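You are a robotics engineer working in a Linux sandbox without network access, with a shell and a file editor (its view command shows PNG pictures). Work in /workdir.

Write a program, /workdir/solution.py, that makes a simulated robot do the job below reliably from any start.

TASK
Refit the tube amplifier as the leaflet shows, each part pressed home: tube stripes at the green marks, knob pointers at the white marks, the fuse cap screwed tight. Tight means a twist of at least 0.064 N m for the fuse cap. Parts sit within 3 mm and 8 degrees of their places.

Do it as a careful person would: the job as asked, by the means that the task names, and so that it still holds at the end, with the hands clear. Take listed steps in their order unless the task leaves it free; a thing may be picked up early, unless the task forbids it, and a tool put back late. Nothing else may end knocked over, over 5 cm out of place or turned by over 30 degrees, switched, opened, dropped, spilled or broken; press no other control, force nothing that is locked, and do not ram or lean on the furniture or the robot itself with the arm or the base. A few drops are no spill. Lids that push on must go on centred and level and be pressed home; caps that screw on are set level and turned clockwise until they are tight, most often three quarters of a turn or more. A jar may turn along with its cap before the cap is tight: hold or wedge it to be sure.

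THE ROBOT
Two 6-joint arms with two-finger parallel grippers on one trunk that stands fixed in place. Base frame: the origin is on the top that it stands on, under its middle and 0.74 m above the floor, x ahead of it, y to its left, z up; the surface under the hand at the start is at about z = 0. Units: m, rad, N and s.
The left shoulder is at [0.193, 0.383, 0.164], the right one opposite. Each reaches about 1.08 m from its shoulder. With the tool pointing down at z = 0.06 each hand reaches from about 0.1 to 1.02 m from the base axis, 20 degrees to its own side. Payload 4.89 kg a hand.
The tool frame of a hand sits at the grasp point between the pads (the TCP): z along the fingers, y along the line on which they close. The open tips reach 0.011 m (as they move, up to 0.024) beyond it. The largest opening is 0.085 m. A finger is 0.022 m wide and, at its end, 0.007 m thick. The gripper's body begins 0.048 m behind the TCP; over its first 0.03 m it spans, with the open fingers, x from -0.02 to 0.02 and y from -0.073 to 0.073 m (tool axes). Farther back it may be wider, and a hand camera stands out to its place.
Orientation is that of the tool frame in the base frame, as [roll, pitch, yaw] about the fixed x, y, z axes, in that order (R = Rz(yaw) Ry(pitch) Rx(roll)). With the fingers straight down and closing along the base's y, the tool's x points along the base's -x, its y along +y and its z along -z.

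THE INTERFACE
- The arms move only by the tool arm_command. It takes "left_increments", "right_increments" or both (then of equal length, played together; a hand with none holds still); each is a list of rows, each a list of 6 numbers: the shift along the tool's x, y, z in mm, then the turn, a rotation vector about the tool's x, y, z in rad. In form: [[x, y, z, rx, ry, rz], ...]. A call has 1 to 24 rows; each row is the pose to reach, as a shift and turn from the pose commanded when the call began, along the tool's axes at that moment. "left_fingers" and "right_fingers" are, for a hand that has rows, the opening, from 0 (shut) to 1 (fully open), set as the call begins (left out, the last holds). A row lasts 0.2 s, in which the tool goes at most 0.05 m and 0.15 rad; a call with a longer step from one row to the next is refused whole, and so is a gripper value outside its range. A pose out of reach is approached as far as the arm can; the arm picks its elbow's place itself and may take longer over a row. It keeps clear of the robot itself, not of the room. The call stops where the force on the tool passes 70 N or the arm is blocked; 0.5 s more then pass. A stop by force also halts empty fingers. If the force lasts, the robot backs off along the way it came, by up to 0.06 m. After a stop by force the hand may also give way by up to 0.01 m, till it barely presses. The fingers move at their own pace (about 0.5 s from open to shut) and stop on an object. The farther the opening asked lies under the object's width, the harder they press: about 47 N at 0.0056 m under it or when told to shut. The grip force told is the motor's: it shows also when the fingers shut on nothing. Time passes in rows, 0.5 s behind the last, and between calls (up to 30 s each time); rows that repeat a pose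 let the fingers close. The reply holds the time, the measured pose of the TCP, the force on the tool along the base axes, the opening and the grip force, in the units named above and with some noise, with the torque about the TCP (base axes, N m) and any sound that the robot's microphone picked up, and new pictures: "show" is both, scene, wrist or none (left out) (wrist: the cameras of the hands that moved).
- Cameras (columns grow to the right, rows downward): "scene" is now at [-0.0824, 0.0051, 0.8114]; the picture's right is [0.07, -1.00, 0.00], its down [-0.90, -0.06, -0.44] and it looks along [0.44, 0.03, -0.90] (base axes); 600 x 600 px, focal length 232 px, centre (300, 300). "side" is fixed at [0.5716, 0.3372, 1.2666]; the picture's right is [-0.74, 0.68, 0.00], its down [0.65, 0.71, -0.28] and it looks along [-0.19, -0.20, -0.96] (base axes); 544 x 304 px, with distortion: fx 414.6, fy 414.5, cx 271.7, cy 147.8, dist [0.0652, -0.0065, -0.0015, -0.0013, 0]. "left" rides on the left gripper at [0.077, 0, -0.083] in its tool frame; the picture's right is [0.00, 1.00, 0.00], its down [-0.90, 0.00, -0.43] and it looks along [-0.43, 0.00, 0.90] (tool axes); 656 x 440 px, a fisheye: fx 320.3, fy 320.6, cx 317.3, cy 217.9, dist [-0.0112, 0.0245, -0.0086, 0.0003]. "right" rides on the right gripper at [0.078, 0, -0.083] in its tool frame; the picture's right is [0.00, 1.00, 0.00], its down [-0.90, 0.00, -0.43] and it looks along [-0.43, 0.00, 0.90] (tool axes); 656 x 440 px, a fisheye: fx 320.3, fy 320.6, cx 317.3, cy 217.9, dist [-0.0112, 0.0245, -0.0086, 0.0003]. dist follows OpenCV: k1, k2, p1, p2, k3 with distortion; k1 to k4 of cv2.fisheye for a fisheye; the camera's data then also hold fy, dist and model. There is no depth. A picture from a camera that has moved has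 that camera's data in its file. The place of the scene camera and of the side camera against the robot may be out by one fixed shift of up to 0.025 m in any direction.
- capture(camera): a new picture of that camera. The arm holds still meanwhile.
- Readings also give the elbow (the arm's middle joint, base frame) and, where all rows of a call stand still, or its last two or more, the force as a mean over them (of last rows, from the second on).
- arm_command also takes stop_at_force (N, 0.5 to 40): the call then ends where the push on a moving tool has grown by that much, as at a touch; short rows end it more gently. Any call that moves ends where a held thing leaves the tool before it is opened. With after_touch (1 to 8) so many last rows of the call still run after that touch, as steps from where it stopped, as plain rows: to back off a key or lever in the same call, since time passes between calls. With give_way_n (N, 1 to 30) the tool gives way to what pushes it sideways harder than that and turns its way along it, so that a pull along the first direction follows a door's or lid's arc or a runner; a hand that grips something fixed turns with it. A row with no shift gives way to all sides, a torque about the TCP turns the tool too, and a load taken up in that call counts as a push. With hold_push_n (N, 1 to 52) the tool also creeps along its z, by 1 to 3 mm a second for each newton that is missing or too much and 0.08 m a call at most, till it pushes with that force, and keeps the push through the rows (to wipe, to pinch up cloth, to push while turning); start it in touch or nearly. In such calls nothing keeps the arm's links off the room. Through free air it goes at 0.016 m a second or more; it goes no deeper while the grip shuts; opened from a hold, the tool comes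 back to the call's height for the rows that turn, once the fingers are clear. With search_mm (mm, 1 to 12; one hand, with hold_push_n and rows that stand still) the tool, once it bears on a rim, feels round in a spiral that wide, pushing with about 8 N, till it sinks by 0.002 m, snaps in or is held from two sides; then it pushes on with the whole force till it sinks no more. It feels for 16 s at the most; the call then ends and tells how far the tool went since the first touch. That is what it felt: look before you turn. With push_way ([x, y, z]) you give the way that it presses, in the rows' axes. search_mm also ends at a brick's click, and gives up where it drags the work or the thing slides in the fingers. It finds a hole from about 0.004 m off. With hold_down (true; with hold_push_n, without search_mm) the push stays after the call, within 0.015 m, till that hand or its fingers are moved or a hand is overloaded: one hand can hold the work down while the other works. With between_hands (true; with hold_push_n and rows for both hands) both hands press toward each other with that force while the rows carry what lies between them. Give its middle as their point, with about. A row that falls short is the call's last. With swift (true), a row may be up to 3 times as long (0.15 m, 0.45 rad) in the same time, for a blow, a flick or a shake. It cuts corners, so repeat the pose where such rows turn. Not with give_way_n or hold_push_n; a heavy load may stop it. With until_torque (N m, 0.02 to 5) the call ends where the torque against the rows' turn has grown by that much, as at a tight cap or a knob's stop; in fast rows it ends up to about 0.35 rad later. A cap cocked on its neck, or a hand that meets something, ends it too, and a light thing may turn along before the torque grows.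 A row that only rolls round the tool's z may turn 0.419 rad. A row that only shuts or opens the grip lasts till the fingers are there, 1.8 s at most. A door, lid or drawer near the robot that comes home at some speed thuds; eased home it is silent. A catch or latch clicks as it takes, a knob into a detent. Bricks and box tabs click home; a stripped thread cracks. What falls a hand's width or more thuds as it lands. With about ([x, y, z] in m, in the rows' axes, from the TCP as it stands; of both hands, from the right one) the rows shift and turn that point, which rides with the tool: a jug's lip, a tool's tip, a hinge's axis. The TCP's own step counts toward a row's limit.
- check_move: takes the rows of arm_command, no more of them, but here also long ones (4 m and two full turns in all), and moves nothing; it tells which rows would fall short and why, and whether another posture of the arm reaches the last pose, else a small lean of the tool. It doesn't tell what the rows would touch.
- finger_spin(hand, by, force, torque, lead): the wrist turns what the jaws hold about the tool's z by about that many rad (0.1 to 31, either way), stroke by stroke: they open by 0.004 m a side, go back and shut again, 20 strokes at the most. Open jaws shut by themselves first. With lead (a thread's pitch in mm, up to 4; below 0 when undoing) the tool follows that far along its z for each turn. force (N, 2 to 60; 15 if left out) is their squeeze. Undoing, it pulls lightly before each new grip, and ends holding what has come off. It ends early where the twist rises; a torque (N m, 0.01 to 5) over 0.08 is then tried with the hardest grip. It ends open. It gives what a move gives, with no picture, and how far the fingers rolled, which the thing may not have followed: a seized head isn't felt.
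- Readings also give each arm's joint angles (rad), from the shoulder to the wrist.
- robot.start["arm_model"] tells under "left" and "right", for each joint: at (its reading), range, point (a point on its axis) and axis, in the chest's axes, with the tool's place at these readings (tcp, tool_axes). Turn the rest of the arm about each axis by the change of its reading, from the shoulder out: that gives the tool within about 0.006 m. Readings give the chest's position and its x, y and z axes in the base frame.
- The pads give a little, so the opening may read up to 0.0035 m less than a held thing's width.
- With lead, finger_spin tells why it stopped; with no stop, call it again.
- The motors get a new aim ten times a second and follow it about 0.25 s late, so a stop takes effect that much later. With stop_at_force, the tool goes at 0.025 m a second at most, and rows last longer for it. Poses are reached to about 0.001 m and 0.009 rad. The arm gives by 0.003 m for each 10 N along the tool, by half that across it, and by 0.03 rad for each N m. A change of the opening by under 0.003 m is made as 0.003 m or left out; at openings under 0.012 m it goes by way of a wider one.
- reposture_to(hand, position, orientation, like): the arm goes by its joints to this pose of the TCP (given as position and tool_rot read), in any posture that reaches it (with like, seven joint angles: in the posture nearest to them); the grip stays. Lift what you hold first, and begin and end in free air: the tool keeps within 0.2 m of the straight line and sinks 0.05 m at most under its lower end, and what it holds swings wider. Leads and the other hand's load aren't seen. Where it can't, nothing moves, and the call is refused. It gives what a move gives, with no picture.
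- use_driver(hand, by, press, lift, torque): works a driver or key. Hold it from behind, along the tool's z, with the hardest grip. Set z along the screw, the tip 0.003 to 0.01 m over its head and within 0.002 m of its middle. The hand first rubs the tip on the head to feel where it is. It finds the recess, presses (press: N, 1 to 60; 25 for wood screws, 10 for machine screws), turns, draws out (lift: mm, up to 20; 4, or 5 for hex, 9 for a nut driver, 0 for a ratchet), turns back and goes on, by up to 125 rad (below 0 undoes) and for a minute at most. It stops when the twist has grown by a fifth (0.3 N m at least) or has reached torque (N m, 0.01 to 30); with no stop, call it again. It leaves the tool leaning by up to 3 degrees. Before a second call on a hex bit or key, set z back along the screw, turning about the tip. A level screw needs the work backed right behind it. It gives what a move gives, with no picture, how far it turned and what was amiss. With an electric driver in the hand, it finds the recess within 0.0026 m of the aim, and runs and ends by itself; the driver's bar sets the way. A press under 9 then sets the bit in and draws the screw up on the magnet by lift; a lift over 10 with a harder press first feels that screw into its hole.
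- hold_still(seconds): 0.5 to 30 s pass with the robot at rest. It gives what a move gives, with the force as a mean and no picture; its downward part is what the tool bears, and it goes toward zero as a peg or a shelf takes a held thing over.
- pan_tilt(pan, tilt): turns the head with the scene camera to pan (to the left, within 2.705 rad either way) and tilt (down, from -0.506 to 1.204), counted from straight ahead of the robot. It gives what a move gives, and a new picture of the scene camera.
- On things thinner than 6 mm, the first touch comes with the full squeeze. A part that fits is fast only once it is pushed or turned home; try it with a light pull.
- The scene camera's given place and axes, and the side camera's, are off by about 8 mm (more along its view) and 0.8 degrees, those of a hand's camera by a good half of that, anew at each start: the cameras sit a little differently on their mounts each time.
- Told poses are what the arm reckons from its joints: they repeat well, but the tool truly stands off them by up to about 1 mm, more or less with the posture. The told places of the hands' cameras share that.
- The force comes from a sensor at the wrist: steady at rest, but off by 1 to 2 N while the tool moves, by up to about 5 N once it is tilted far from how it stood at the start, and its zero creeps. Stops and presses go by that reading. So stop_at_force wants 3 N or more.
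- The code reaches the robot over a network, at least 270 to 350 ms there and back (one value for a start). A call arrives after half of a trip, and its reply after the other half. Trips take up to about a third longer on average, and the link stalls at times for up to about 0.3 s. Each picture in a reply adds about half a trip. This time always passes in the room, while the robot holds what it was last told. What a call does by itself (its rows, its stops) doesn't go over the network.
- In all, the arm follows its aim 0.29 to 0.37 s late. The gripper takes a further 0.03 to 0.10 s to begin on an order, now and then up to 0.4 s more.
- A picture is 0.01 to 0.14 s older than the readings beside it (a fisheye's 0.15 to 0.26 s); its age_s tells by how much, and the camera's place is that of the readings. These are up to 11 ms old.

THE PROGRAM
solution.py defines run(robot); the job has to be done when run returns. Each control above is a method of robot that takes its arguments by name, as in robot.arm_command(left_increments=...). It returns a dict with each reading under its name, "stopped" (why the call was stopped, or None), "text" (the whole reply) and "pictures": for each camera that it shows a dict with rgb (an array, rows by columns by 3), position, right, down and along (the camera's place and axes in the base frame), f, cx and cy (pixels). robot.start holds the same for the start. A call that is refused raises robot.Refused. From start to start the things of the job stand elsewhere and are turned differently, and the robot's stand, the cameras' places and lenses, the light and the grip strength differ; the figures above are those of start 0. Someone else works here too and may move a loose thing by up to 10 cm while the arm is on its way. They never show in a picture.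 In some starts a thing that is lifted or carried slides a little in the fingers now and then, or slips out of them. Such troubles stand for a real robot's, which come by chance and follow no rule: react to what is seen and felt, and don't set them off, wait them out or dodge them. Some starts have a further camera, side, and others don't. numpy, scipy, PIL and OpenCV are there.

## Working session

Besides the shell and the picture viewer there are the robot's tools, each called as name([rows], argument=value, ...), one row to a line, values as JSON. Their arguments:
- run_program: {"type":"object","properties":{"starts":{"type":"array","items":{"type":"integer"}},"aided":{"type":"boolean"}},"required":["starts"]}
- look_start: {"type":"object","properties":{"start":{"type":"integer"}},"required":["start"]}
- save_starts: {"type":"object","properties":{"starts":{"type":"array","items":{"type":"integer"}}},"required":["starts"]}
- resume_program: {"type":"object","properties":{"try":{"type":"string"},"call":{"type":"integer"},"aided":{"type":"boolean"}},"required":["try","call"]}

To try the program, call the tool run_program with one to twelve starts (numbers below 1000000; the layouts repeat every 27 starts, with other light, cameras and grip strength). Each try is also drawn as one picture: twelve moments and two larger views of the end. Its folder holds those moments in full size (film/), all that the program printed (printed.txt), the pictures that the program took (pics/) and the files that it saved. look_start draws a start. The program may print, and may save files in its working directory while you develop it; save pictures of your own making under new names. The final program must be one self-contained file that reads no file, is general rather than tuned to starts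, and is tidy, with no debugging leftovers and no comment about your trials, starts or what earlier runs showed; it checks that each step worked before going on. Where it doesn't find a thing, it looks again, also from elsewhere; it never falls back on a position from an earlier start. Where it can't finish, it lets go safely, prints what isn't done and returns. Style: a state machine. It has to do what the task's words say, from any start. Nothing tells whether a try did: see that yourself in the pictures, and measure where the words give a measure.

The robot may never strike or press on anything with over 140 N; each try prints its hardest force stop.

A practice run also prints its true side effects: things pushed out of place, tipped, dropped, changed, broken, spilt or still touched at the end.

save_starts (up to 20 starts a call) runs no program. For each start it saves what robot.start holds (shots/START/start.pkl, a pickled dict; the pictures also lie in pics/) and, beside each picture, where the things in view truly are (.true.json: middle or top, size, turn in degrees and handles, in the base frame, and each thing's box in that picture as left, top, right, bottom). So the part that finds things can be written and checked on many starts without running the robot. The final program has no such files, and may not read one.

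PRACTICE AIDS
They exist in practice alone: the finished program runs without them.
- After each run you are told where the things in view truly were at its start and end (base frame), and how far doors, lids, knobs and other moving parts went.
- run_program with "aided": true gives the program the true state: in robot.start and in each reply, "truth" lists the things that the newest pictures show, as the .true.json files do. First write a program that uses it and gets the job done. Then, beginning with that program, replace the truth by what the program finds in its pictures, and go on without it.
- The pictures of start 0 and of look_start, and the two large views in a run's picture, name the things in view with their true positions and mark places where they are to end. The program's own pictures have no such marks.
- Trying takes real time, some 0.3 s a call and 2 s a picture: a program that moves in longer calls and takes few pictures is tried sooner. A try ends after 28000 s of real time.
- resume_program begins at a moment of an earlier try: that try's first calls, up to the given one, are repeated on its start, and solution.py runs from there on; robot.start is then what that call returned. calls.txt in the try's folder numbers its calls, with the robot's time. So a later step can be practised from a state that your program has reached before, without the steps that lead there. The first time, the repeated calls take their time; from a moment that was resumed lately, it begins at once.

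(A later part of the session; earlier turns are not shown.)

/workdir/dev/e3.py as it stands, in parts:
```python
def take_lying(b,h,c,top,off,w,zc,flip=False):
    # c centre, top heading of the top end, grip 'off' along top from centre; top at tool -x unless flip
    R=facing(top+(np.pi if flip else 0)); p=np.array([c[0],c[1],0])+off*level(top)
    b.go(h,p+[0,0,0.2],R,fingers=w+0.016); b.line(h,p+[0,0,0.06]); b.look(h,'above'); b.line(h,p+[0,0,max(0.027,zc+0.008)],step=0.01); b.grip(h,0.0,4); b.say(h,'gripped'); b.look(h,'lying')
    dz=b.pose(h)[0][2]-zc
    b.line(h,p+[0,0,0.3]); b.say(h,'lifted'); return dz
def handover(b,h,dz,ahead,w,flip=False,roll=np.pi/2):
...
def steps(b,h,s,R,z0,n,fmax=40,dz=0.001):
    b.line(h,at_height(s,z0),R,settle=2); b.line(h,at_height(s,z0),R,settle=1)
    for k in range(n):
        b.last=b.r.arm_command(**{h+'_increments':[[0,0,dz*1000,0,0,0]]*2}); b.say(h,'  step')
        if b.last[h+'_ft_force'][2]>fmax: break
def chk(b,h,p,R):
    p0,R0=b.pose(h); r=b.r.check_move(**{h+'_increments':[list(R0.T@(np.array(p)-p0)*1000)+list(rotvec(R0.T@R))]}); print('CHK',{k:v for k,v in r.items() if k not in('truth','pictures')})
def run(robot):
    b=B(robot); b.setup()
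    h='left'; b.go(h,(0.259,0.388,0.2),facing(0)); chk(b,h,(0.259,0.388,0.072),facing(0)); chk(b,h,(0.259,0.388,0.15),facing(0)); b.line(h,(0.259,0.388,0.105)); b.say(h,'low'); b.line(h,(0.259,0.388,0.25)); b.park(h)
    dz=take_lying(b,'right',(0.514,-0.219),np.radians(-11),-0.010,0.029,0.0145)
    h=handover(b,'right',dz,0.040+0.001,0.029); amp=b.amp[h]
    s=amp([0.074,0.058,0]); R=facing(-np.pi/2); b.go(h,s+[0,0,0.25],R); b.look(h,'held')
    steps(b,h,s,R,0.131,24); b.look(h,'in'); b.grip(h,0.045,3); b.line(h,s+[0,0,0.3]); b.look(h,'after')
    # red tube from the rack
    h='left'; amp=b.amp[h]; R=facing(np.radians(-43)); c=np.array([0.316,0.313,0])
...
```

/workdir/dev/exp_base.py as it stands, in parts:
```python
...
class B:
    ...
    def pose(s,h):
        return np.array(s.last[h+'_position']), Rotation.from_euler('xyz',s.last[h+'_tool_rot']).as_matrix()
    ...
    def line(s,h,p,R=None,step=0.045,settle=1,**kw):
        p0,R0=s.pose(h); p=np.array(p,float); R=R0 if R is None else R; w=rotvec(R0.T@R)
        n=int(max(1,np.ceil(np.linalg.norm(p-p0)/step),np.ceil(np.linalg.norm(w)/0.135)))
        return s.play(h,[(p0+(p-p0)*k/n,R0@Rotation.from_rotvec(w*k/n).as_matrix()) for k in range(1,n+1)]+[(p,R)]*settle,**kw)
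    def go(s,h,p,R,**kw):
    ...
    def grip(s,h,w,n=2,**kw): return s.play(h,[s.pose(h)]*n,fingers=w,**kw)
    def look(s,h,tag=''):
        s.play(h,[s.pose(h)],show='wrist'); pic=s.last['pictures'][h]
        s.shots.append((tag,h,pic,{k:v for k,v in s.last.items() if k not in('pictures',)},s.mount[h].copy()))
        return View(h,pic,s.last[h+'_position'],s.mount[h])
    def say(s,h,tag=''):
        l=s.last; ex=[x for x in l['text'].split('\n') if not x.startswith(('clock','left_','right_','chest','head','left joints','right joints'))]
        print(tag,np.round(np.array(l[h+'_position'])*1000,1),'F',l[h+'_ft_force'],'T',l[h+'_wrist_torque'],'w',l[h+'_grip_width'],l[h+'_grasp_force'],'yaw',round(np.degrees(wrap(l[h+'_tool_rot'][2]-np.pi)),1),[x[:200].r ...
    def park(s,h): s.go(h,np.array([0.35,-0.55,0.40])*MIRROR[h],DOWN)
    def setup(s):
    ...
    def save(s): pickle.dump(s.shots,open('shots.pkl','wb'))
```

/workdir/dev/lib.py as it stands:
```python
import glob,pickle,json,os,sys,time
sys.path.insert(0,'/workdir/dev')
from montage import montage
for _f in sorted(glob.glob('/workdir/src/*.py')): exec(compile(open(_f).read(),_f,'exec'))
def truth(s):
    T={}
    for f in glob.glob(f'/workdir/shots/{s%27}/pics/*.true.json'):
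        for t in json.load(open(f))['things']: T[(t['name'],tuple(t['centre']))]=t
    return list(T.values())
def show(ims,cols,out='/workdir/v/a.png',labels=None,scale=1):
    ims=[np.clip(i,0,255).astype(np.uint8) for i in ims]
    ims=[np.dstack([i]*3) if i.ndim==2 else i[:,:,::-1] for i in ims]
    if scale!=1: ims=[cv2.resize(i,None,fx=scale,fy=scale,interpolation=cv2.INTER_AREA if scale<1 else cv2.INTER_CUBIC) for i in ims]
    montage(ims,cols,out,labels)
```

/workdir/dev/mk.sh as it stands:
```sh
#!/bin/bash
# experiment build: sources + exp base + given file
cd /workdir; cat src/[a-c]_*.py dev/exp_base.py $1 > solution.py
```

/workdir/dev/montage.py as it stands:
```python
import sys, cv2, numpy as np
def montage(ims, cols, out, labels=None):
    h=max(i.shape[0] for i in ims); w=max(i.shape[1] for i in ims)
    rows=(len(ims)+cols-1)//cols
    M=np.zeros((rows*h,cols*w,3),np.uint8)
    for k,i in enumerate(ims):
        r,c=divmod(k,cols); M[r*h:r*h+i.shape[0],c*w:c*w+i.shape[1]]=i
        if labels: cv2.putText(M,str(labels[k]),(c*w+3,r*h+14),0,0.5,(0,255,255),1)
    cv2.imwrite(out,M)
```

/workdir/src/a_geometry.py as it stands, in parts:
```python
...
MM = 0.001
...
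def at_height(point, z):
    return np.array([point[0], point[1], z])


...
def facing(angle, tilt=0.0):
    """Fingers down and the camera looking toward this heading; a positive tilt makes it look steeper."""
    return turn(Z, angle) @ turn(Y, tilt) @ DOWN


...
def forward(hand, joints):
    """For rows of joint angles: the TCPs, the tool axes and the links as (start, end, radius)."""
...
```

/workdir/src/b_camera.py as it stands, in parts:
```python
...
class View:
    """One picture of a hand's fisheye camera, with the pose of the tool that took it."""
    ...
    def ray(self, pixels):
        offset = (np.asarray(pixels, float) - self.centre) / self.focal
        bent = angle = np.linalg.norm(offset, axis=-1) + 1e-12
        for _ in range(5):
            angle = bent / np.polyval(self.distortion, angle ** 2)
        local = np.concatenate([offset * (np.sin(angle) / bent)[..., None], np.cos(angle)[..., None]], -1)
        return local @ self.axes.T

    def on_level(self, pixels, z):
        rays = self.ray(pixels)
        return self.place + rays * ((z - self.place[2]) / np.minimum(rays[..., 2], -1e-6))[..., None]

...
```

```bash
cd /workdir; cat runs/010_start0/printed.txt | cut -c1-220 | sed -n 28,90p; python3 - <<'E'
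import pickle
S=pickle.load(open('/workdir/runs/010_start0/shots.pkl','rb'))
print([(i,s[0]) for i,s in enumerate(S)])
E
```

```text
  step [428.2 108.4 121.9] F [-2.9, 2.2, 20.8] T [0.14, 0.03, 0.0] w 0.0288 47.4 yaw -89.8 
  step [428.4 108.3 121.6] F [-4.8, 2.4, 23.4] T [0.13, 0.16, 0.01] w 0.0288 46.7 yaw -89.8 
  step [428.2 108.3 121.4] F [-3.7, 2.9, 25.7] T [0.14, 0.15, -0.01] w 0.0288 46.7 yaw -89.8 
  step [428.1 108.5 121. ] F [-5.7, 3.1, 28.4] T [0.13, 0.24, 0.01] w 0.0288 46.9 yaw -89.8 
  step [428.  108.5 120.9] F [-4.4, 3.4, 28.6] T [0.16, 0.18, -0.02] w 0.0288 47.0 yaw -89.8 
  step [427.9 108.4 120.8] F [-4.7, 3.5, 30.7] T [0.17, 0.19, -0.01] w 0.0288 46.8 yaw -89.8 
  step [427.9 108.1 117. ] F [-2.9, 3.5, 23.7] T [0.1, 0.08, 0.03] w 0.0288 46.5 yaw -89.8 ['heard: snap']
red gripped [315.9 312.4  72. ] F [-0.8, -0.3, 1.1] T [0.05, -0.11, 0.01] w 0.0268 46.7 yaw -43.1 
try 0 -6 [304.  -38.7 137. ] F [-0.6, 0.2, 1.4] T [-0.05, -0.1, 0.01] w 0.0268 46.8 yaw -0.0 ["stopped in row 7 (left hand): touch's li"]
try 0 2.5 [304.2 -30.5 135.5] F [0.2, -2.1, 1.5] T [-0.23, 0.02, 0.01] w 0.0268 47.0 yaw 0.1 ["stopped in row 8 (left hand): touch's li"]
search [304.9 -32.5 123. ] F [0.0, -0.5, 1.8] T [-0.02, -0.03, 0.0] w 0.0268 47.4 yaw 0.1 ['the left tool went since the first touch: [0.0006, -0.0021, -0.0127]', 'heard: snap', 'stopped in row 2 (left hand): it sank and
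took 3.9000000000000057
fuse gripped [249.6 321.4  62.6] F [0.4, 0.1, 0.4] T [-0.01, 0.05, 0.0] w 0.0 35.6 yaw 89.8 
try 0 4 [303.5 -90.9 100.1] F [0.0, 0.1, 1.7] T [-0.01, -0.02, 0.0] w 0.0 35.9 yaw 90.3 ["stopped in row 17 (left hand): touch's l"]
try 0 1.5 [304.4 -93.7 100. ] F [0.3, 0.0, 1.3] T [0.01, 0.0, 0.03] w 0.0 35.8 yaw 90.2 ["stopped in row 16 (left hand): touch's l"]
try 0 0 [304.3 -95.3  99.9] F [0.3, 0.5, 1.3] T [-0.07, 0.01, 0.01] w 0.0 35.9 yaw 90.1 ["stopped in row 17 (left hand): touch's l"]
released [304.2 -95.3  99.9] F [-0.2, 0.3, 0.4] T [-0.04, -0.03, 0.02] w 0.022 0.1 yaw 90.1 
fuse top [303.8 -95.4  99.8] F [-0.1, -0.1, 0.9] T [0.03, -0.04, 0.02] w 0.0 37.3 yaw 90.1 ["stopped in row 16 (left hand): touch's l"]
  step [303.7 -95.5  99.9] F [-0.4, 0.2, 3.3] T [0.06, -0.01, 0.01] w 0.0 37.8 yaw 90.1 
  step [303.7 -95.5  99.9] F [-0.6, 1.1, 5.8] T [0.04, 0.01, 0.01] w 0.0 37.5 yaw 90.1 
  step [303.7 -95.5  99.8] F [-1.0, 1.8, 8.0] T [0.06, 0.04, 0.02] w 0.0 37.2 yaw 90.1 
  step [303.7 -95.5  99.8] F [-1.4, 2.3, 10.4] T [0.1, 0.06, 0.02] w 0.0 37.1 yaw 90.1 
  step [303.7 -95.5  99.8] F [-1.9, 2.8, 12.8] T [0.14, 0.04, 0.02] w 0.0 37.5 yaw 90.1 
  step [303.7 -95.5  99.8] F [-2.5, 3.3, 15.3] T [0.15, 0.03, 0.02] w 0.0 37.6 yaw 90.1 
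  step [303.7 -95.5  99.8] F [-3.0, 3.9, 17.9] T [0.18, 0.03, 0.04] w 0.0 37.5 yaw 90.1 
  step [303.7 -95.5  99.8] F [-3.2, 4.5, 20.0] T [0.22, 0.08, 0.04] w 0.0 37.3 yaw 90.1 
cap top [ 0.34189903 -0.28732216  0.07855922]
cap gripped [ 340.8 -287.3   30.3] F [0.4, -0.2, 0.4] T [0.04, 0.04, 0.03] w 0.0203 46.4 yaw 90.1 
cap touch [304.  -94.5 106.1] F [0.4, -0.3, 1.5] T [0.06, 0.05, 0.02] w 0.0203 46.4 yaw 90.1 ["stopped in row 12 (right hand): touch's "]
turned [304.1 -95.2 106.4] F [-0.4, -1.2, 3.2] T [0.1, 0.05, 0.01] w 0.0203 47.3 yaw 30.6 
  regrip [303.5 -94.3 104.8] F [0.0, -0.5, 0.1] T [0.06, -0.01, 0.04] w 0.0 36.2 yaw 90.2 
turned [303.9 -93.7 100.1] F [-0.5, 0.1, 4.4] T [0.07, 0.03, 0.0] w 0.0 36.0 yaw 30.2 
  regrip [303.9 -95.3 100.1] F [0.0, -0.3, 0.9] T [0.07, -0.04, 0.02] w 0.0 0.0 yaw 90.6 ['stops so far: 1, the hardest at 70 N', 'stopped in row 2 (right hand): the force on the tool passed its limit at 70 N (the readin
turned [303.5 -95.3 100.1] F [-2.0, -1.1, 6.7] T [0.04, 0.05, 0.03] w 0.0 0.1 yaw 30.7 ['stops so far: 1, the hardest at 70 N']
  regrip [303.1 -95.  100. ] F [-2.5, -1.9, 7.0] T [0.08, 0.05, -0.01] w 0.0 36.4 yaw 90.3 ['stops so far: 1, the hardest at 70 N']
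turned [303.4 -95.3 100. ] F [-1.9, -1.2, 7.0] T [0.06, 0.02, 0.04] w 0.0 35.9 yaw 30.9 ['stops so far: 1, the hardest at 70 N']
  regrip [304.3 -94.4  97.8] F [-1.6, -0.3, 0.2] T [0.06, -0.19, 0.05] w 0.0108 47.2 yaw 89.8 ['stops so far: 1, the hardest at 70 N']
turned [304.3 -94.3  97.7] F [-0.4, 0.0, 1.0] T [0.02, -0.03, 0.06] w 0.0108 46.1 yaw 88.8 ['stops so far: 1, the hardest at 70 N', 'stopped in row 2 (right hand): the torque grew by the amount asked; the commanded pose 
still [304.3 -94.3  97.7] F [-0.2, 0.0, 0.6] T [0.03, -0.16, 0.11] w 0.0108 46.9 yaw 89.3 ['stops so far: 1, the hardest at 70 N']
gripped [539.8 364.1  26.9] F [-0.2, 0.2, 0.8] T [-0.01, -0.04, 0.02] w 0.0353 46.6 yaw -43.9 ['stops so far: 1, the hardest at 70 N']
lifted [537.7 363.9 299.9] F [-0.2, 0.5, -0.8] T [-0.06, 0.0, 0.0] w 0.0353 46.3 yaw -43.9 ['stops so far: 1, the hardest at 70 N']
taker [329.2 -63.5 333.1] F [-0.9, 0.7, 1.1] T [0.13, -0.15, -0.03] w 0.0337 47.2 yaw 0.1 ['stops so far: 1, the hardest at 70 N']
giver [330.1   7.2 275.2] F [2.0, 1.2, -3.8] T [0.02, 0.2, -0.09] w 0.0347 44.9 yaw -90.1 ['stops so far: 1, the hardest at 70 N']
taker alone [329.3 -63.2 332.4] F [-0.6, 1.7, -1.6] T [0.01, -0.14, -0.1] w 0.0337 46.8 yaw -0.0 ['stops so far: 1, the hardest at 70 N']
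dropped [ 451.5 -349.4  299.4] F [-0.2, -0.1, 0.3] T [-0.01, -0.02, 0.01] w 0.0605 0.1 yaw 0.0 ['heard: thud', 'stops so far: 1, the hardest at 70 N']
push [ 293.  -127.6   61.2] F [0.3, -0.3, 0.3] T [0.06, 0.07, 0.01] w 0.0 37.6 yaw -0.4 ['stops so far: 1, the hardest at 70 N', "stopped in row 12 (right hand): touch's "]
[array([ 0.4,  5. , -0. ]), array([ 1.6,  5.6, -0. ]), array([ 0.9,  5.7, -0. ]), array([-0.1,  5.7, -0. ]), array([-0.8,  5.6, -0. ]), array([ 1.3,  6.3, -0. ]), array([ 0.3,  6.3, -0. ]), None]
[(0, 'above'), (1, 'lying'), (2, 'before take'), (3, 'around'), (4, 'giver'), (5, 'giver back'), (6, 'taken'), (7, 'held'), (8, 'in'), (9, 'after'), (10, 'held'), (11, 'touch'), (12, 'touch'), (13, 'in'), (14, 'after'), (15, 'fuse above'), (16, 'held'), (17, 'touch'), (18, 'touch'), (19, 'touch'), (20, 'after'), (21, 'cap'), (22, 'cap'), (23, 'held'), (24, 'touch'), (25, 'after'), (26, 'above'), (27, 'lying'), (28, 'before take'), (29, 'around'), (30, 'giver'), (31, 'giver back'), (32, 'taken'), (33, 'held'), (34, 'after'), (35, 'amp')]
```

View /workdir/start0/pics/000_scene.png

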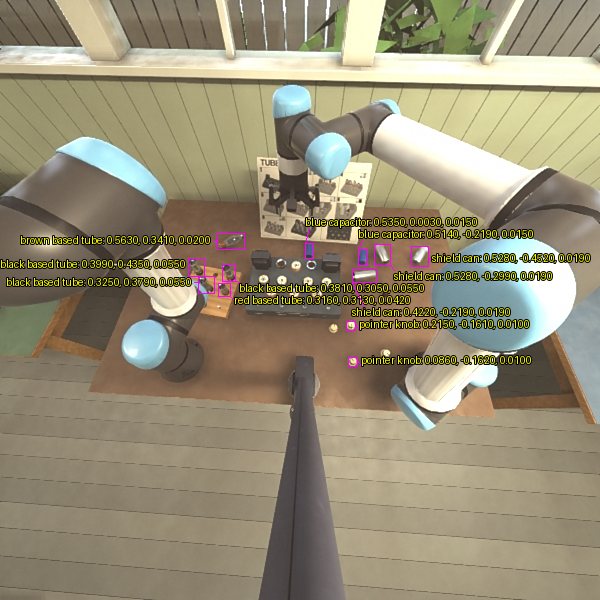

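```bash
cd /workdir/dev; python3 - <<'E'
from lib import *
S=pickle.load(open('/workdir/runs/010_start0/shots.pkl','rb'))
ims=[]
for i in (15,21,23,24,25,20):
    im=S[i][2]['rgb']; ims.append(im[130:400,180:460])
show(ims,3,labels=[S[i][0] for i in (15,21,23,24,25,20)],scale=1.4)
E
```

```text
(no output)
```

View /workdir/v/a.png

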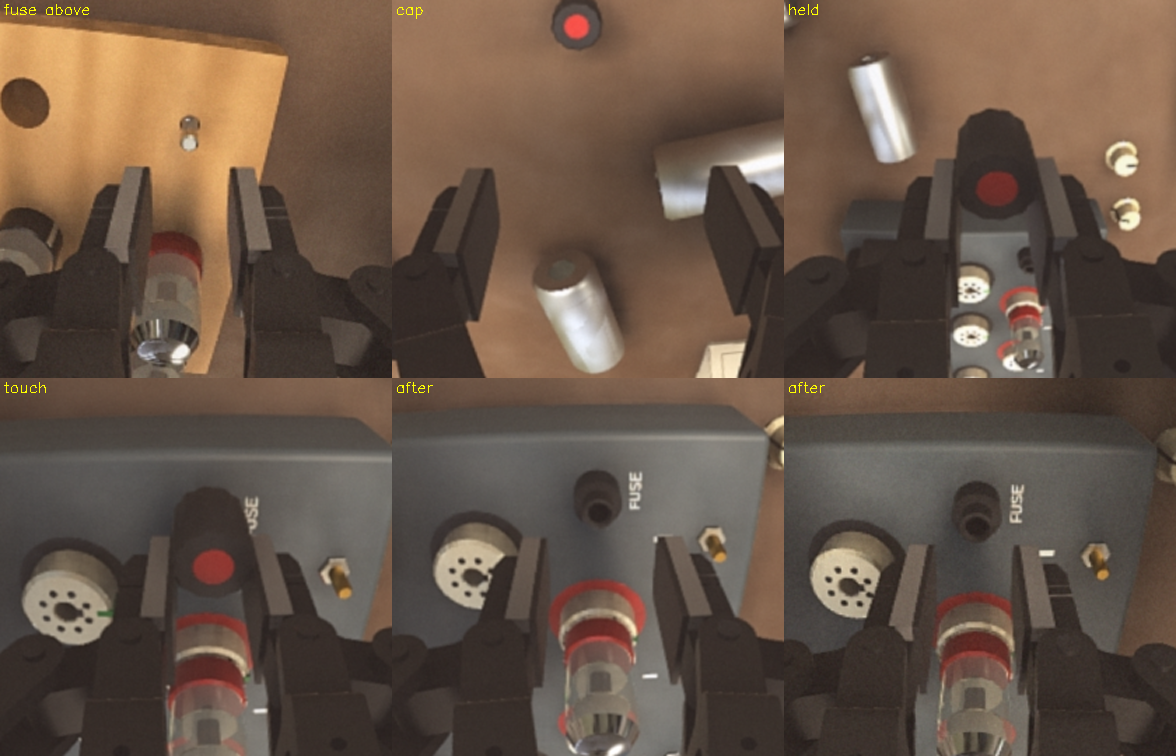

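```bash
cd /workdir/dev; python3 - <<'E'
from lib import *
S=pickle.load(open('/workdir/runs/010_start0/shots.pkl','rb'))
def V(i):
    t,h,pic,rd,m=S[i]; return View(h,pic,rd[h+'_position'],m)
def dots(v):
    r,g,b=np.moveaxis(v.rgb,2,0); m=(r>1.9*g+10)&(r>1.9*b+10)
    L,n=ndimage.label(m); out=[]
    for k in range(1,n+1):
        a=np.argwhere(L==k)
        if len(a)>30: out.append((len(a),a.mean(0)[::-1]))
    return out
for i in (21,22,23,24): print(i,V(i).tcp,dots(V(i)))
E
```

```text
21 [ 0.3801 -0.2905  0.1199] [(77, array([654.18181818, 129.90909091])), (241, array([311.406639  , 148.63070539]))]
22 [ 0.3401 -0.2499  0.1206] [(254, array([307.36220472, 116.97637795]))]
23 [ 0.3429 -0.287   0.26  ] [(439, array([332.00455581, 263.55125285])), (67, array([344.92537313, 339.31343284])), (125, array([351.312, 353.52 ]))]
24 [ 0.304  -0.0946  0.1061] [(506, array([332.16007905, 264.14426877])), (269, array([331.99256506, 303.66171004])), (325, array([338.34461538, 343.84923077]))]
```

```bash
cd /workdir/dev; python3 - <<'E'
from lib import *
S=pickle.load(open('/workdir/runs/010_start0/shots.pkl','rb'))
def V(i):
    t,h,pic,rd,m=S[i]; return View(h,pic,rd[h+'_position'],m)
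A=np.zeros((3,3));y=np.zeros(3)
for c,u in ((V(21),(311.4,148.63)),(V(22),(307.36,116.98))):
    d=c.ray(np.array(u));M=np.eye(3)-np.outer(d,d);A+=M;y+=M@c.place
c=np.linalg.solve(A,y);print(c)
v=V(24); p=v.on_level(np.array([332.16,264.14]),v.tcp[2]-0.0303+c[2]); print(p,(p-v.tcp)@v.tool)
E
head -12 /workdir/runs/010_start0/printed.txt | cut -c1-250
```

```text
[ 0.34969725 -0.29795394  0.02621889]
[ 0.30332659 -0.10666186  0.10201889] [0.01206609 0.00070338 0.0040635 ]
right Frame(origin=array([ 3.54129569e-01,  5.01896335e-02, -2.47734652e-04]), angle=np.float64(-0.0007866069117539202)) 35 0.07385085984697068 [np.float64(-0.00613), np.float64(-0.00409), np.float64(-0.00207), np.float64(-0.00395), np.float64(0.0022
left Frame(origin=array([ 3.53687892e-01,  4.97623175e-02, -3.51783649e-05]), angle=np.float64(0.00043813663103874496)) 36 0.07906096863764803 [np.float64(-0.00421), np.float64(0.00164), np.float64(-0.00132), np.float64(0.00747), np.float64(0.00556),
CHK {'stopped': None, 'text': "left hand would fall short: row 1 (row 1: the arm would meet the robot's body; short by 0.039 m and 0.0 rad; no clear posture reaches the last pose from here; it does with the tool turned by [-0.192, 0.192, 0.0] rad abo
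CHK {'stopped': None, 'text': 'every row is in reach', 'every row is in reach': ''}
low [258.8 388.6 113.8] F [-0.6, -0.1, 0.7] T [0.01, -0.09, 0.01] w 0.0851 0.0 yaw 0.5 ["left hand out of reach, approached as far as the arm can: row 3 (row 3: the arm would meet the robot's body; short by 0.008 m and 0.0 rad)"]
gripped [ 504.4 -216.5   27.3] F [0.0, -0.1, 0.4] T [0.02, -0.03, 0.03] w 0.0288 46.5 yaw -10.8 
lifted [ 503.8 -216.9  300.2] F [0.0, -0.4, -0.5] T [0.07, 0.02, 0.0] w 0.0288 46.8 yaw -10.8 
taker [329.6  28.6 298.5] F [0.6, 3.1, 0.5] T [0.18, 0.06, 0.03] w 0.0288 47.3 yaw 0.4 
giver [331.1  -9.4 278.3] F [0.6, -0.9, -2.3] T [-0.14, -0.02, -0.18] w 0.0288 46.5 yaw 89.8 
taker alone [329.7  28.3 298.2] F [1.7, 0.6, 0.2] T [0.01, 0.13, -0.13] w 0.0288 46.6 yaw 0.3 
  step [427.8 108.5 130.2] F [-0.1, -0.1, 1.0] T [0.03, -0.02, 0.01] w 0.0288 47.1 yaw -89.8 
  step [427.8 108.7 128.9] F [0.0, -0.3, 0.9] T [0.02, -0.01, 0.02] w 0.0288 46.9 yaw -89.8 
```

```bash
cd /workdir
cd dev; python3 - <<'E'
from lib import *
ims=[cv2.imread(f'/workdir/shots/{s}/pics/000_scene.png')[:,:,::-1] for s in (1,2,5,8,11,14,19,23)]
show(ims,4,scale=0.5)
E
```

```text
(no output)
```

View /workdir/v/a.png

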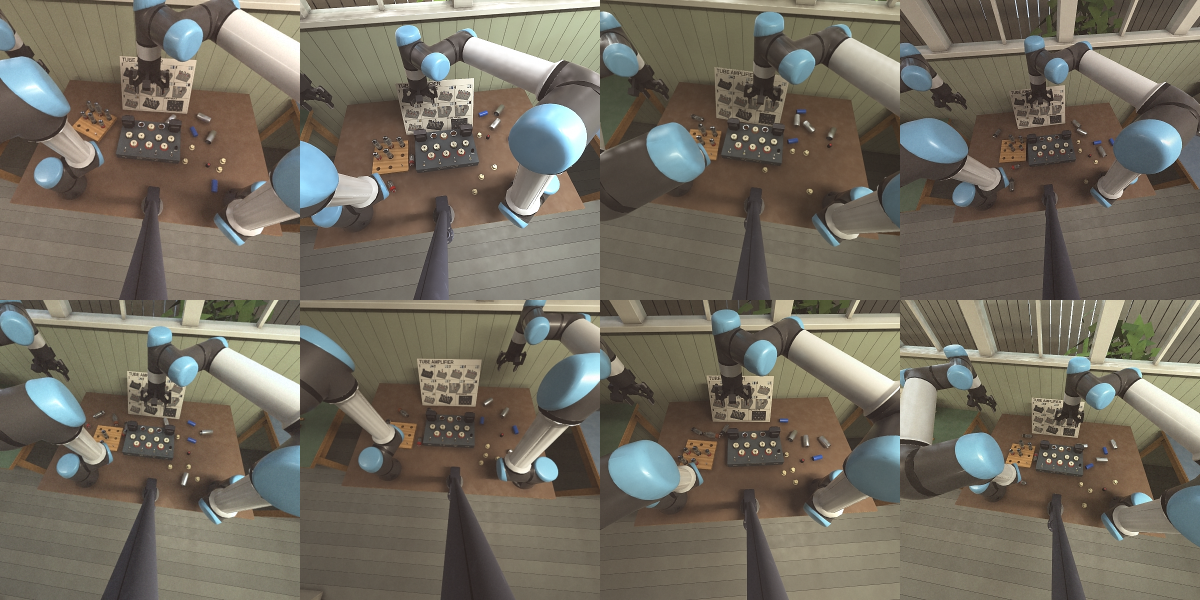

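```bash
cd /workdir; cat > dev/e4x.py <<'E'

def goq(b,h,q):
    P,R,_=forward(h,np.array(q,float)); b.go(h,P[0],R[0])
def rel(b,h,d,n=2,**kw):
    R=b.pose(h)[1]; b.last=b.r.arm_command(**{h+'_increments':[list(R.T@np.array(d,float))+[0,0,0]]*n},**kw)
def run(robot):
    b=B(robot); b.setup()
    h='right'; amp=b.amp[h]; b.go(h,(0.35,0.0,0.2),facing(0)); p0=b.pose(h)[0]
    for ax in (0,1,2):
        out=[]
        for d in [0.3]*5+[-0.3]*10+[0.3]*5:
            rel(b,h,np.eye(3)[ax]*d,1); out.append(round((b.pose(h)[0]-p0)[ax]*1000,1))
        b.last=robot.hold_still(seconds=2); print('axis',ax,[float(o) for o in out],np.round((b.pose(h)[0]-p0)*1000,1))
    b.park(h)
    goq(b,'left',[-2.2,-0.2,1.7,1.5,1.571,-2.2])
    c=np.array([0.25,0.322,0]); 
    for hd in (0,0.8,1.57,2.3):
        b.go(h,c+[0.1,-0.1,0.3],facing(hd)); chk(b,h,c+[0,0,0.049],facing(hd))
    R=facing(np.pi/2); b.go(h,c+[0,0,0.25],R,fingers=0.022); b.line(h,c+[0,0,0.12]); b.look(h,'fuse above'); b.line(h,c+[0,0,0.049],step=0.02,settle=2); b.look(h,'around'); b.grip(h,0.0,4); b.say(h,'fuse gripped'); b.look(h,'gripped'); b.line(h,c+[0,0,0.09],step=0.01); b.line(h,c+[0,0,0.26]); b.look(h,'held'); b.say(h,'lifted')
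    s=amp([-0.05,-0.145,0]); R=facing(np.pi/2); b.go(h,s+[0,0,0.26],R)
    for dx,dy in [(0,4),(0,1.5),(0,0)]:
        p=s+[dx*MM,dy*MM,0]; b.line(h,at_height(p,0.13),R,settle=2); b.line(h,at_height(p,0.095),R,step=0.002,stop_at_force=5); b.say(h,f'try {dx} {dy}'); b.look(h,'touch')
        if dy: b.line(h,at_height(b.pose(h)[0],0.13))
    b.grip(h,0.022,3); b.say(h,'released'); b.look(h,'released'); b.line(h,s+[0,0,0.125]); b.look(h,'after'); b.grip(h,0.0,3); b.line(h,at_height(s,0.085),R,step=0.002,stop_at_force=5); b.say(h,'fuse top'); steps(b,h,s,R,b.pose(h)[0][2],8,15)
    b.line(h,s+[0,0,0.15]); b.look(h,'after push'); b.line(h,s+[0,0,0.3])
    c=np.array([0.3497,-0.298,0]); R=facing(np.pi/2)
    b.go(h,at_height(c,0.1),R,fingers=0.036); b.line(h,at_height(c,0.035),step=0.02,settle=2); b.grip(h,0.0,4); b.say(h,'cap gripped'); b.line(h,at_height(c,0.26)); b.look(h,'held')
    R=facing(np.pi/2); b.go(h,s+[0,0,0.26],R); b.line(h,at_height(s,0.13),R,settle=2); b.line(h,at_height(s,0.13),R); b.line(h,at_height(s,0.09),R,step=0.002,stop_at_force=5); b.say(h,'cap touch'); b.look(h,'touch')
    b.last=robot.arm_command(right_increments=[[0]*6]*3,hold_push_n=5); b.say(h,'pushed')
    for k in range(10):
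        for j in range(2):
            b.last=robot.arm_command(right_increments=[[0,0,0,0,0,0.13*j] for j in range(1,7)],hold_push_n=4,until_torque=0.12); b.say(h,'turned')
            if b.last['stopped']: break
        if b.last['stopped']: break
        b.grip(h,0.03,3); b.line(h,b.pose(h)[0],R); b.grip(h,0.0,4); b.say(h,'  regrip')
        if b.last[h+'_grip_width']<0.015: break
    b.last=robot.hold_still(seconds=1); b.say(h,'still')
    for k in range(4):
        b.last=robot.arm_command(right_increments=[[0,0,0,0,0,0.01]]*3); b.say(h,'  more')
    b.grip(h,0.03,3); b.say(h,'open'); b.line(h,s+[0,0,0.14]); b.look(h,'after'); b.line(h,s+[0,0,0.3]); b.park(h); b.park('left')
    dz=take_lying(b,'left',(0.563,0.341),np.radians(-44),-0.033,0.034,0.018)
    h=handover(b,'left',dz,0.033+0.059-0.003,0.034); amp=b.amp[h]
    b.go(h,(0.35,-0.1,0.3),facing(0)); b.look(h,'held')
    s=amp([0.068,0,0]); b.go(h,s+[0,0,0.27],facing(0)); b.look(h,'hover'); b.line(h,s+[0,0,0.2],settle=2); b.line(h,s+[0,0,0.16],step=0.002,stop_at_force=5); b.say(h,'brown touch'); b.look(h,'touch'); b.line(h,s+[0,0,0.27]); b.go(h,(0.35,-0.1,0.3),facing(0))
    b.save()
E
python3 - <<'E'
s=open('/workdir/dev/e3.py').read(); open('/workdir/dev/e4.py','w').write(s[:s.index('def run(robot)')]+open('/workdir/dev/e4x.py').read())
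E
dev/mk.sh dev/e4.py; python3 -c "import solution"
```

```text
(no output)
```

run_program(starts=[0], aided=true)

```text
start 0: the program ran to its end; ended at 435 s after 220 calls; force stops 0; side effects: valve rectifier is still touched; picture: runs/011_start0/film.png
truly, at the start (base frame, m): cartridge fuse middle [0.25, 0.322, 0.02], turned -98.0 degrees; brown based tube middle [0.563, 0.341, 0.02], turned 46.0 degrees; blue capacitor middle [0.514, -0.219, 0.015], turned 169.0 degrees; blue capacitor middle [0.535, 0.003, 0.015], turned 180.0 degrees; black based tube middle [0.399, 0.435, 0.055], turned -128.0 degrees; black based tube middle [0.381, 0.305, 0.055], turned -86.0 degrees; black based tube middle [0.325, 0.379, 0.055], turned -63.0 degrees; black based tube middle [0.268, 0.453, 0.055], turned -113.0 degrees; red based tube middle [0.333, 0.444, 0.042], turned -73.0 degrees; shield can middle [0.528, -0.299, 0.019], turned -165.0 degrees; red based tube middle [0.316, 0.313, 0.042], turned -133.0 degrees; shield can middle [0.422, -0.219, 0.019], turned -78.0 degrees; red based tube middle [0.259, 0.388, 0.042], turned -90.0 degrees; shield can middle [0.528, -0.452, 0.019], turned 146.0 degrees; pointer knob middle [0.215, -0.161, 0.01], turned 94.0 degrees; pointer knob middle [0.086, -0.162, 0.01], turned -51.0 degrees
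truly, at the end (base frame, m): brown based tube middle [0.352, -0.1, 0.245], turned 48.0 degrees; blue capacitor middle [0.514, -0.219, 0.015], turned 169.0 degrees; blue capacitor middle [0.535, 0.003, 0.015], turned 180.0 degrees; black based tube middle [0.399, 0.435, 0.055], turned -128.0 degrees; black based tube middle [0.381, 0.305, 0.055], turned -86.0 degrees; black based tube middle [0.325, 0.379, 0.055], turned -63.0 degrees; black based tube middle [0.268, 0.453, 0.055], turned -113.0 degrees; red based tube middle [0.333, 0.444, 0.042], turned -73.0 degrees; shield can middle [0.528, -0.299, 0.019], turned -165.0 degrees; red based tube middle [0.316, 0.313, 0.042], turned -133.0 degrees; shield can middle [0.422, -0.219, 0.019], turned -78.0 degrees; red based tube middle [0.259, 0.388, 0.042], turned -90.0 degrees; shield can middle [0.528, -0.452, 0.019], turned 146.0 degrees; pointer knob middle [0.215, -0.161, 0.01], turned 94.0 degrees; pointer knob middle [0.086, -0.162, 0.01], turned -51.0 degrees; pointer knob middle [0.119, -0.276, 0.01], turned 127.0 degrees
, 0.01] w 0.0203 46.7 yaw 89.9 
turned [304.9 -94.9 100.1] F [-1.0, -0.8, 3.1] T [0.11, 0.01, 0.02] w 0.0203 46.7 yaw 45.2 
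turned [305.3 -95.9  99.8] F [2.5, -4.8, 3.1] T [0.08, 0.02, 0.03] w 0.0203 46.9 yaw 0.3 
  regrip [304.1 -94.6  98.9] F [-2.7, -0.1, 0.4] T [0.05, 0.07, 0.0] w 0.0203 47.2 yaw 90.2 
turned [304.8 -95.1  98.6] F [0.1, -1.1, 3.1] T [0.03, 0.02, 0.02] w 0.0203 46.6 yaw 45.4 
turned [305.2 -95.5  98.3] F [-0.9, -5.6, 3.2] T [0.12, -0.02, 0.02] w 0.0203 47.4 yaw 0.7 
  regrip [304.  -94.7  97.1] F [-3.1, -0.4, 1.2] T [0.09, 0.07, 0.0] w 0.0203 46.7 yaw 89.9 
turned [304.7 -95.   96.7] F [-0.3, -1.5, 3.4] T [0.07, 0.02, 0.03] w 0.0203 46.6 yaw 45.6 
turned [305.  -95.7  96.7] F [-0.3, -5.3, 3.7] T [0.11, 0.01, 0.02] w 0.0203 47.3 yaw 0.7 
  regrip [304.  -94.6  95. ] F [-3.1, -0.4, 1.0] T [0.14, -0.01, 0.02] w 0.0203 46.7 yaw 90.0 
turned [304.7 -95.1  94.7] F [-0.4, -1.4, 3.2] T [0.08, -0.01, 0.02] w 0.0203 47.2 yaw 45.3 
turned [305.1 -95.7  94.5] F [-0.4, -5.0, 3.8] T [0.12, 0.07, 0.03] w 0.0203 46.5 yaw 0.8 
  regrip [303.8 -94.6  93.2] F [-3.3, 0.0, 1.0] T [0.1, -0.04, 0.03] w 0.0203 46.9 yaw 90.1 
turned [304.7 -94.6  92.9] F [0.6, 0.7, 0.7] T [0.04, 0.03, -0.11] w 0.0203 47.0 yaw 58.3 ['stopped in row 5 (right hand): the torque grew by the amount asked; the commanded pose is now the measured one']
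still [304.7 -94.6  92.9] F [0.6, 0.5, 0.4] T [0.07, 0.02, -0.04] w 0.0203 46.6 yaw 58.7 
  more [304.7 -94.6  92.9] F [0.3, -0.3, 0.7] T [0.05, 0.04, 0.13] w 0.0203 46.6 yaw 58.4 
  more [304.7 -94.6  92.9] F [-0.1, -0.7, 0.7] T [0.09, -0.04, 0.12] w 0.0203 46.7 yaw 57.6 
  more [304.7 -94.6  92.9] F [-0.2, -0.6, 0.8] T [0.08, -0.04, 0.15] w 0.0203 46.8 yaw 57.4 
  more [304.7 -94.6  92.9] F [0.1, -0.8, 1.0] T [0.05, -0.03, 0.36] w 0.0203 46.6 yaw 57.0 
open [304.7 -94.6  92.8] F [-0.2, -0.4, 0.6] T [0.06, -0.03, 0.0] w 0.0301 0.0 yaw 56.4 
gripped [539.3 363.8  27.6] F [-0.5, -0.1, 3.6] T [0.02, 0.06, 0.0] w 0.0353 46.3 yaw -44.1 
lifted [539.  364.1 299.1] F [0.2, 0.1, -1.2] T [0.01, 0.04, 0.0] w 0.0353 45.8 yaw -44.1 
taker [330.2 -63.2 333. ] F [-1.1, 0.0, -0.3] T [0.01, -0.18, -0.07] w 0.0344 47.0 yaw -0.1 
giver [329.6   7.4 275.5] F [1.9, 1.9, -2.9] T [-0.09, 0.19, -0.09] w 0.0347 44.3 yaw -89.9 
taker alone [330.2 -62.9 332.5] F [-0.4, 1.3, -1.3] T [0.02, -0.12, -0.09] w 0.0344 46.9 yaw -0.1 
brown touch [422.9  50.4 181.7] F [0.0, -0.5, 1.1] T [0.08, -0.08, 0.05] w 0.0344 46.6 yaw 0.1 ["stopped in row 12 (right hand): touch's "]
```

```bash
cd /workdir; sed -n 3,34p runs/011_start0/printed.txt | cut -c1-330; cd dev; python3 - <<'E'
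from lib import *
S=pickle.load(open('/workdir/runs/011_start0/shots.pkl','rb'))
print([(i,s[0]) for i,s in enumerate(S)])
sel=[0,1,3,4,6,7,8,9,11,12]
show([S[i][2]['rgb'][130:330,240:420] for i in sel],5,labels=[S[i][0] for i in sel],scale=1.35)
E
```

```text
axis 0 [0.1, 0.1, 0.1, 1.0, 1.0, 1.0, 1.0, 0.0, 0.0, 0.0, 0.0, -0.9, -0.9, -0.9, -2.1, -2.1, -0.9, -0.9, -0.9, -0.1] [-0.2 -0.1  0.5]
axis 1 [-0.1, 0.9, 0.9, 0.9, 0.9, 0.9, 0.9, 0.9, 0.9, -0.2, -0.2, -0.2, -1.1, -1.1, -1.1, -1.1, -1.1, -1.1, 0.0, 0.0] [-0.6  0.   0.3]
axis 2 [0.3, 0.3, 1.4, 1.4, 1.4, 1.4, 1.4, 1.4, 0.5, 0.7, 0.6, -0.4, -0.4, -0.4, -1.4, -1.4, -0.3, -0.3, -0.3, 0.6] [-0.4 -0.2  0.6]
CHK {'stopped': None, 'text': 'every row is in reach', 'every row is in reach': ''}
CHK {'stopped': None, 'text': 'every row is in reach', 'every row is in reach': ''}
CHK {'stopped': None, 'text': 'every row is in reach', 'every row is in reach': ''}
CHK {'stopped': None, 'text': 'every row is in reach', 'every row is in reach': ''}
short right [0.25  0.322 0.25 ] 0.01358712625980933 clock: 167.3
left_position: [-0.0702, 0.8278, 0.367]
left_tool_rot: [3.14, 0.002, -3.138]
left_ft_force: [0.1, 0.3, 0.5]
left_wrist_torque: [-0.02, 0.02, 0.0]
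left_grip_width: 0.0851
left_grasp_force: 0.1
left_joint angles: [-2.199, -0.201, 0.0, 1.698, 1.497, 1.569, -2.197]
left_elbow: [0.1152, 0.35
fuse gripped [249.4 322.7  49. ] F [-0.1, -0.2, 0.4] T [0.01, 0.0, -0.01] w 0.0059 45.6 yaw 93.8 
lifted [250.5 321.6 227.9] F [0.0, -0.2, -0.5] T [0.04, 0.0, -0.01] w 0.0059 45.5 yaw 93.8 
try 0 4 [305.1 -90.6 121. ] F [0.0, -0.1, 0.6] T [0.03, -0.02, 0.02] w 0.0059 45.4 yaw 90.2 ["stopped in row 7 (right hand): touch's l"]
try 0 1.5 [304.9 -93.4 121.1] F [0.1, -0.4, 1.1] T [0.07, -0.01, 0.02] w 0.0059 45.8 yaw 89.7 ["stopped in row 8 (right hand): touch's l"]
try 0 0 [304.  -95.1 119.7] F [0.5, -1.0, 0.2] T [0.04, 0.07, 0.0] w 0.0059 45.9 yaw 90.2 ["stopped in row 8 (right hand): touch's l"]
released [304.  -95.  119.9] F [0.1, -0.1, 0.2] T [0.01, 0.03, 0.01] w 0.022 0.0 yaw 90.2 
fuse top [304.2 -94.8 111.7] F [0.5, -0.4, 0.8] T [0.07, 0.08, 0.02] w 0.0 36.9 yaw 90.2 ["stopped in row 10 (right hand): touch's "]
  step [304.3 -94.7 111.7] F [-0.1, -0.4, 3.0] T [0.04, -0.01, 0.02] w 0.0 37.1 yaw 90.2 
  step [304.6 -94.5 111.7] F [-0.2, -0.6, 7.3] T [0.03, 0.04, 0.01] w 0.0 37.0 yaw 90.2 
  step [304.6 -94.3 111.6] F [-0.1, -1.2, 8.0] T [0.03, 0.04, 0.02] w 0.0 36.7 yaw 90.2 
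  step [304.1 -93.8 111.9] F [-0.8, -1.2, 13.0] T [0.01, 0.02, 0.01] w 0.0 37.1 yaw 90.2 
  step [304.3 -93.9 111.6] F [-0.7, -0.7, 12.8] T [-0.03, 0.03, 0.02] w 0.0 36.6 yaw 90.2 
  step [304.6 -94.4 111.6] F [-0.9, -2.2, 16.2] T [-0.05, 0.07, 0.0] w 0.0 37.2 yaw 90.2 
cap gripped [ 349.6 -298.    35.5] F [0.2, 0.0, 0.5] T [-0.01, 0.05, 0.02] w 0.0203 46.6 yaw 89.7 
cap touch [304.7 -94.6 110.7] F [0.2, -0.5, 1.0] T [0.0, 0.03, 0.03] w 0.0203 46.5 yaw 89.7 ["stopped in row 13 (right hand): touch's "]
pushed [304.7 -94.7 110.5] F [-1.1, -1.5, 5.6] T [-0.09, 0.06, 0.03] w 0.0203 47.0 yaw 89.7 
[(0, 'fuse above'), (1, 'around'), (2, 'gripped'), (3, 'held'), (4, 'touch'), (5, 'touch'), (6, 'touch'), (7, 'released'), (8, 'after'), (9, 'after push'), (10, 'held'), (11, 'touch'), (12, 'after'), (13, 'above'), (14, 'lying'), (15, 'before take'), (16, 'around'), (17, 'giver'), (18, 'giver back'), (19, 'taken'), (20, 'held'), (21, 'hover'), (22, 'touch')]
```

View /workdir/v/a.png

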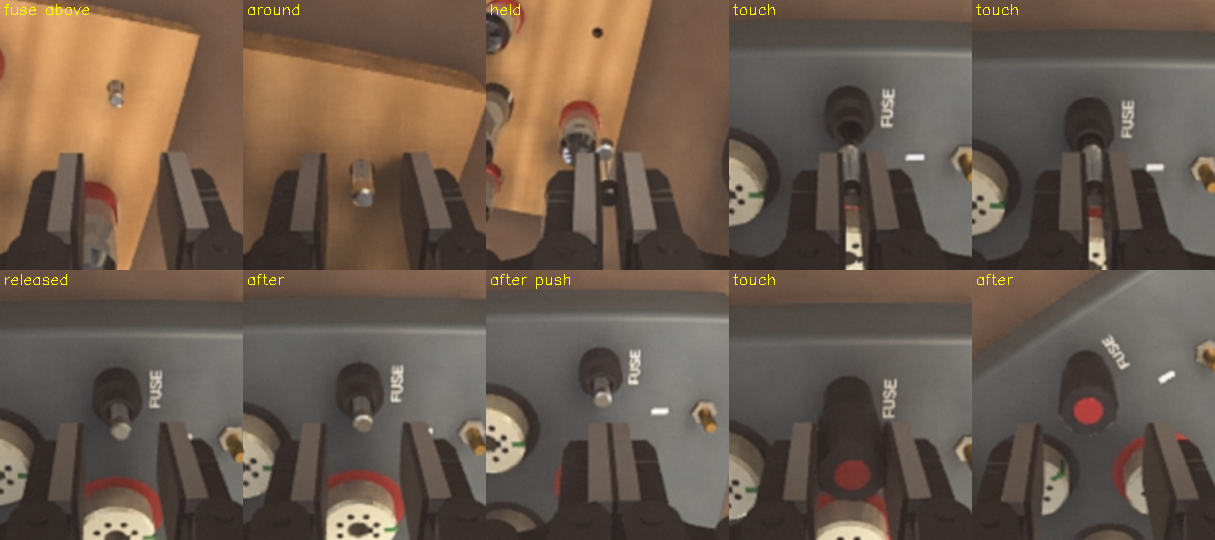

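```bash
cd /workdir; grep -n -A22 "^pushed" runs/011_start0/printed.txt | cut -c1-120; cd dev; python3 - <<'E'
from lib import *
S=pickle.load(open('/workdir/runs/011_start0/shots.pkl','rb'))
def V(i):
    t,h,pic,rd,m=S[i]; return View(h,pic,rd[h+'_position'],m)
v=V(12); r,g,b=np.moveaxis(v.rgb,2,0); m=(r>1.9*g+10)&(r>1.9*b+10); L,n=ndimage.label(m)
for k in range(1,n+1):
    a=np.argwhere(L==k)
    if len(a)>30:
        u=a.mean(0)[::-1]; print(len(a),u,[np.round(v.on_level(u,z)*1000,1) for z in (0.09,0.095,0.1)])
sel=[15,16,18,19,21,22]
show([S[i][2]['rgb'][60:400,130:510] for i in sel],3,labels=[S[i][0] for i in sel],scale=1)
E
```

```text
34:pushed [304.7 -94.7 110.5] F [-1.1, -1.5, 5.6] T [-0.09, 0.06, 0.03] w 0.0203 47.0 yaw 89.7 
35-turned [304.3 -95.7 106.4] F [-3.3, -5.0, 1.8] T [0.07, -0.05, 0.02] w 0.0209 46.1 yaw 45.2 
36-turned [304.4 -95.8 106.2] F [-3.9, -4.9, 4.6] T [-0.1, -0.05, 0.02] w 0.0209 46.8 yaw 0.3 
37-  regrip [304.1 -94.8 105.2] F [-2.6, -0.3, 0.9] T [0.06, 0.0, 0.01] w 0.0203 46.3 yaw 90.3 
38-turned [304.8 -95.  104.9] F [-1.1, -1.4, 2.8] T [0.02, 0.0, 0.01] w 0.0203 46.6 yaw 45.8 
39-turned [305.4 -95.7 104.8] F [-1.3, -5.3, 4.0] T [0.11, -0.16, 0.02] w 0.0203 46.7 yaw 1.1 
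40-  regrip [304.2 -94.9 103.5] F [-3.1, -0.6, 0.7] T [0.12, -0.04, 0.0] w 0.0203 46.7 yaw 89.9 
41-turned [304.8 -95.1 103.5] F [-1.1, -2.0, 6.2] T [0.05, 0.06, 0.02] w 0.0203 46.7 yaw 45.2 
42-turned [305.2 -95.6 103.3] F [-0.9, -5.4, 3.7] T [0.06, 0.03, 0.04] w 0.0203 46.5 yaw 0.5 
43-  regrip [304.1 -94.7 102. ] F [-0.9, 0.2, 0.4] T [0.06, 0.05, 0.04] w 0.0203 46.6 yaw 89.9 
44-turned [304.9 -95.1 101.9] F [-1.2, -1.3, 5.7] T [-0.04, 0.06, 0.01] w 0.0203 47.3 yaw 45.4 
45-turned [305.2 -95.7 101.4] F [-0.9, -5.3, 3.7] T [0.08, 0.05, 0.01] w 0.0203 47.5 yaw 0.8 
46-  regrip [304.  -94.7 100.3] F [-0.9, 0.2, 0.4] T [0.13, 0.03, 0.01] w 0.0203 46.7 yaw 89.9 
47-turned [304.9 -94.9 100.1] F [-1.0, -0.8, 3.1] T [0.11, 0.01, 0.02] w 0.0203 46.7 yaw 45.2 
48-turned [305.3 -95.9  99.8] F [2.5, -4.8, 3.1] T [0.08, 0.02, 0.03] w 0.0203 46.9 yaw 0.3 
49-  regrip [304.1 -94.6  98.9] F [-2.7, -0.1, 0.4] T [0.05, 0.07, 0.0] w 0.0203 47.2 yaw 90.2 
50-turned [304.8 -95.1  98.6] F [0.1, -1.1, 3.1] T [0.03, 0.02, 0.02] w 0.0203 46.6 yaw 45.4 
51-turned [305.2 -95.5  98.3] F [-0.9, -5.6, 3.2] T [0.12, -0.02, 0.02] w 0.0203 47.4 yaw 0.7 
52-  regrip [304.  -94.7  97.1] F [-3.1, -0.4, 1.2] T [0.09, 0.07, 0.0] w 0.0203 46.7 yaw 89.9 
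53-turned [304.7 -95.   96.7] F [-0.3, -1.5, 3.4] T [0.07, 0.02, 0.03] w 0.0203 46.6 yaw 45.6 
54-turned [305.  -95.7  96.7] F [-0.3, -5.3, 3.7] T [0.11, 0.01, 0.02] w 0.0203 47.3 yaw 0.7 
55-  regrip [304.  -94.6  95. ] F [-3.1, -0.4, 1.0] T [0.14, -0.01, 0.02] w 0.0203 46.7 yaw 90.0 
56-turned [304.7 -95.1  94.7] F [-0.4, -1.4, 3.2] T [0.08, -0.01, 0.02] w 0.0203 47.2 yaw 45.3 
305 [325.66557377 233.79016393] [array([304.3, -94.2,  90. ]), array([302.9, -96.5,  95. ]), array([301.5, -98.8, 100. ])]
209 [353.08133971 271.83732057] [array([304.8, -67.6,  90. ]), array([303.4, -70.9,  95. ]), array([302. , -74.1, 100. ])]
99 [473.60606061 418.61616162] [array([297.8, 157.3,  90. ]), array([296.7, 145.8,  95. ]), array([295.5, 134.2, 100. ])]
```

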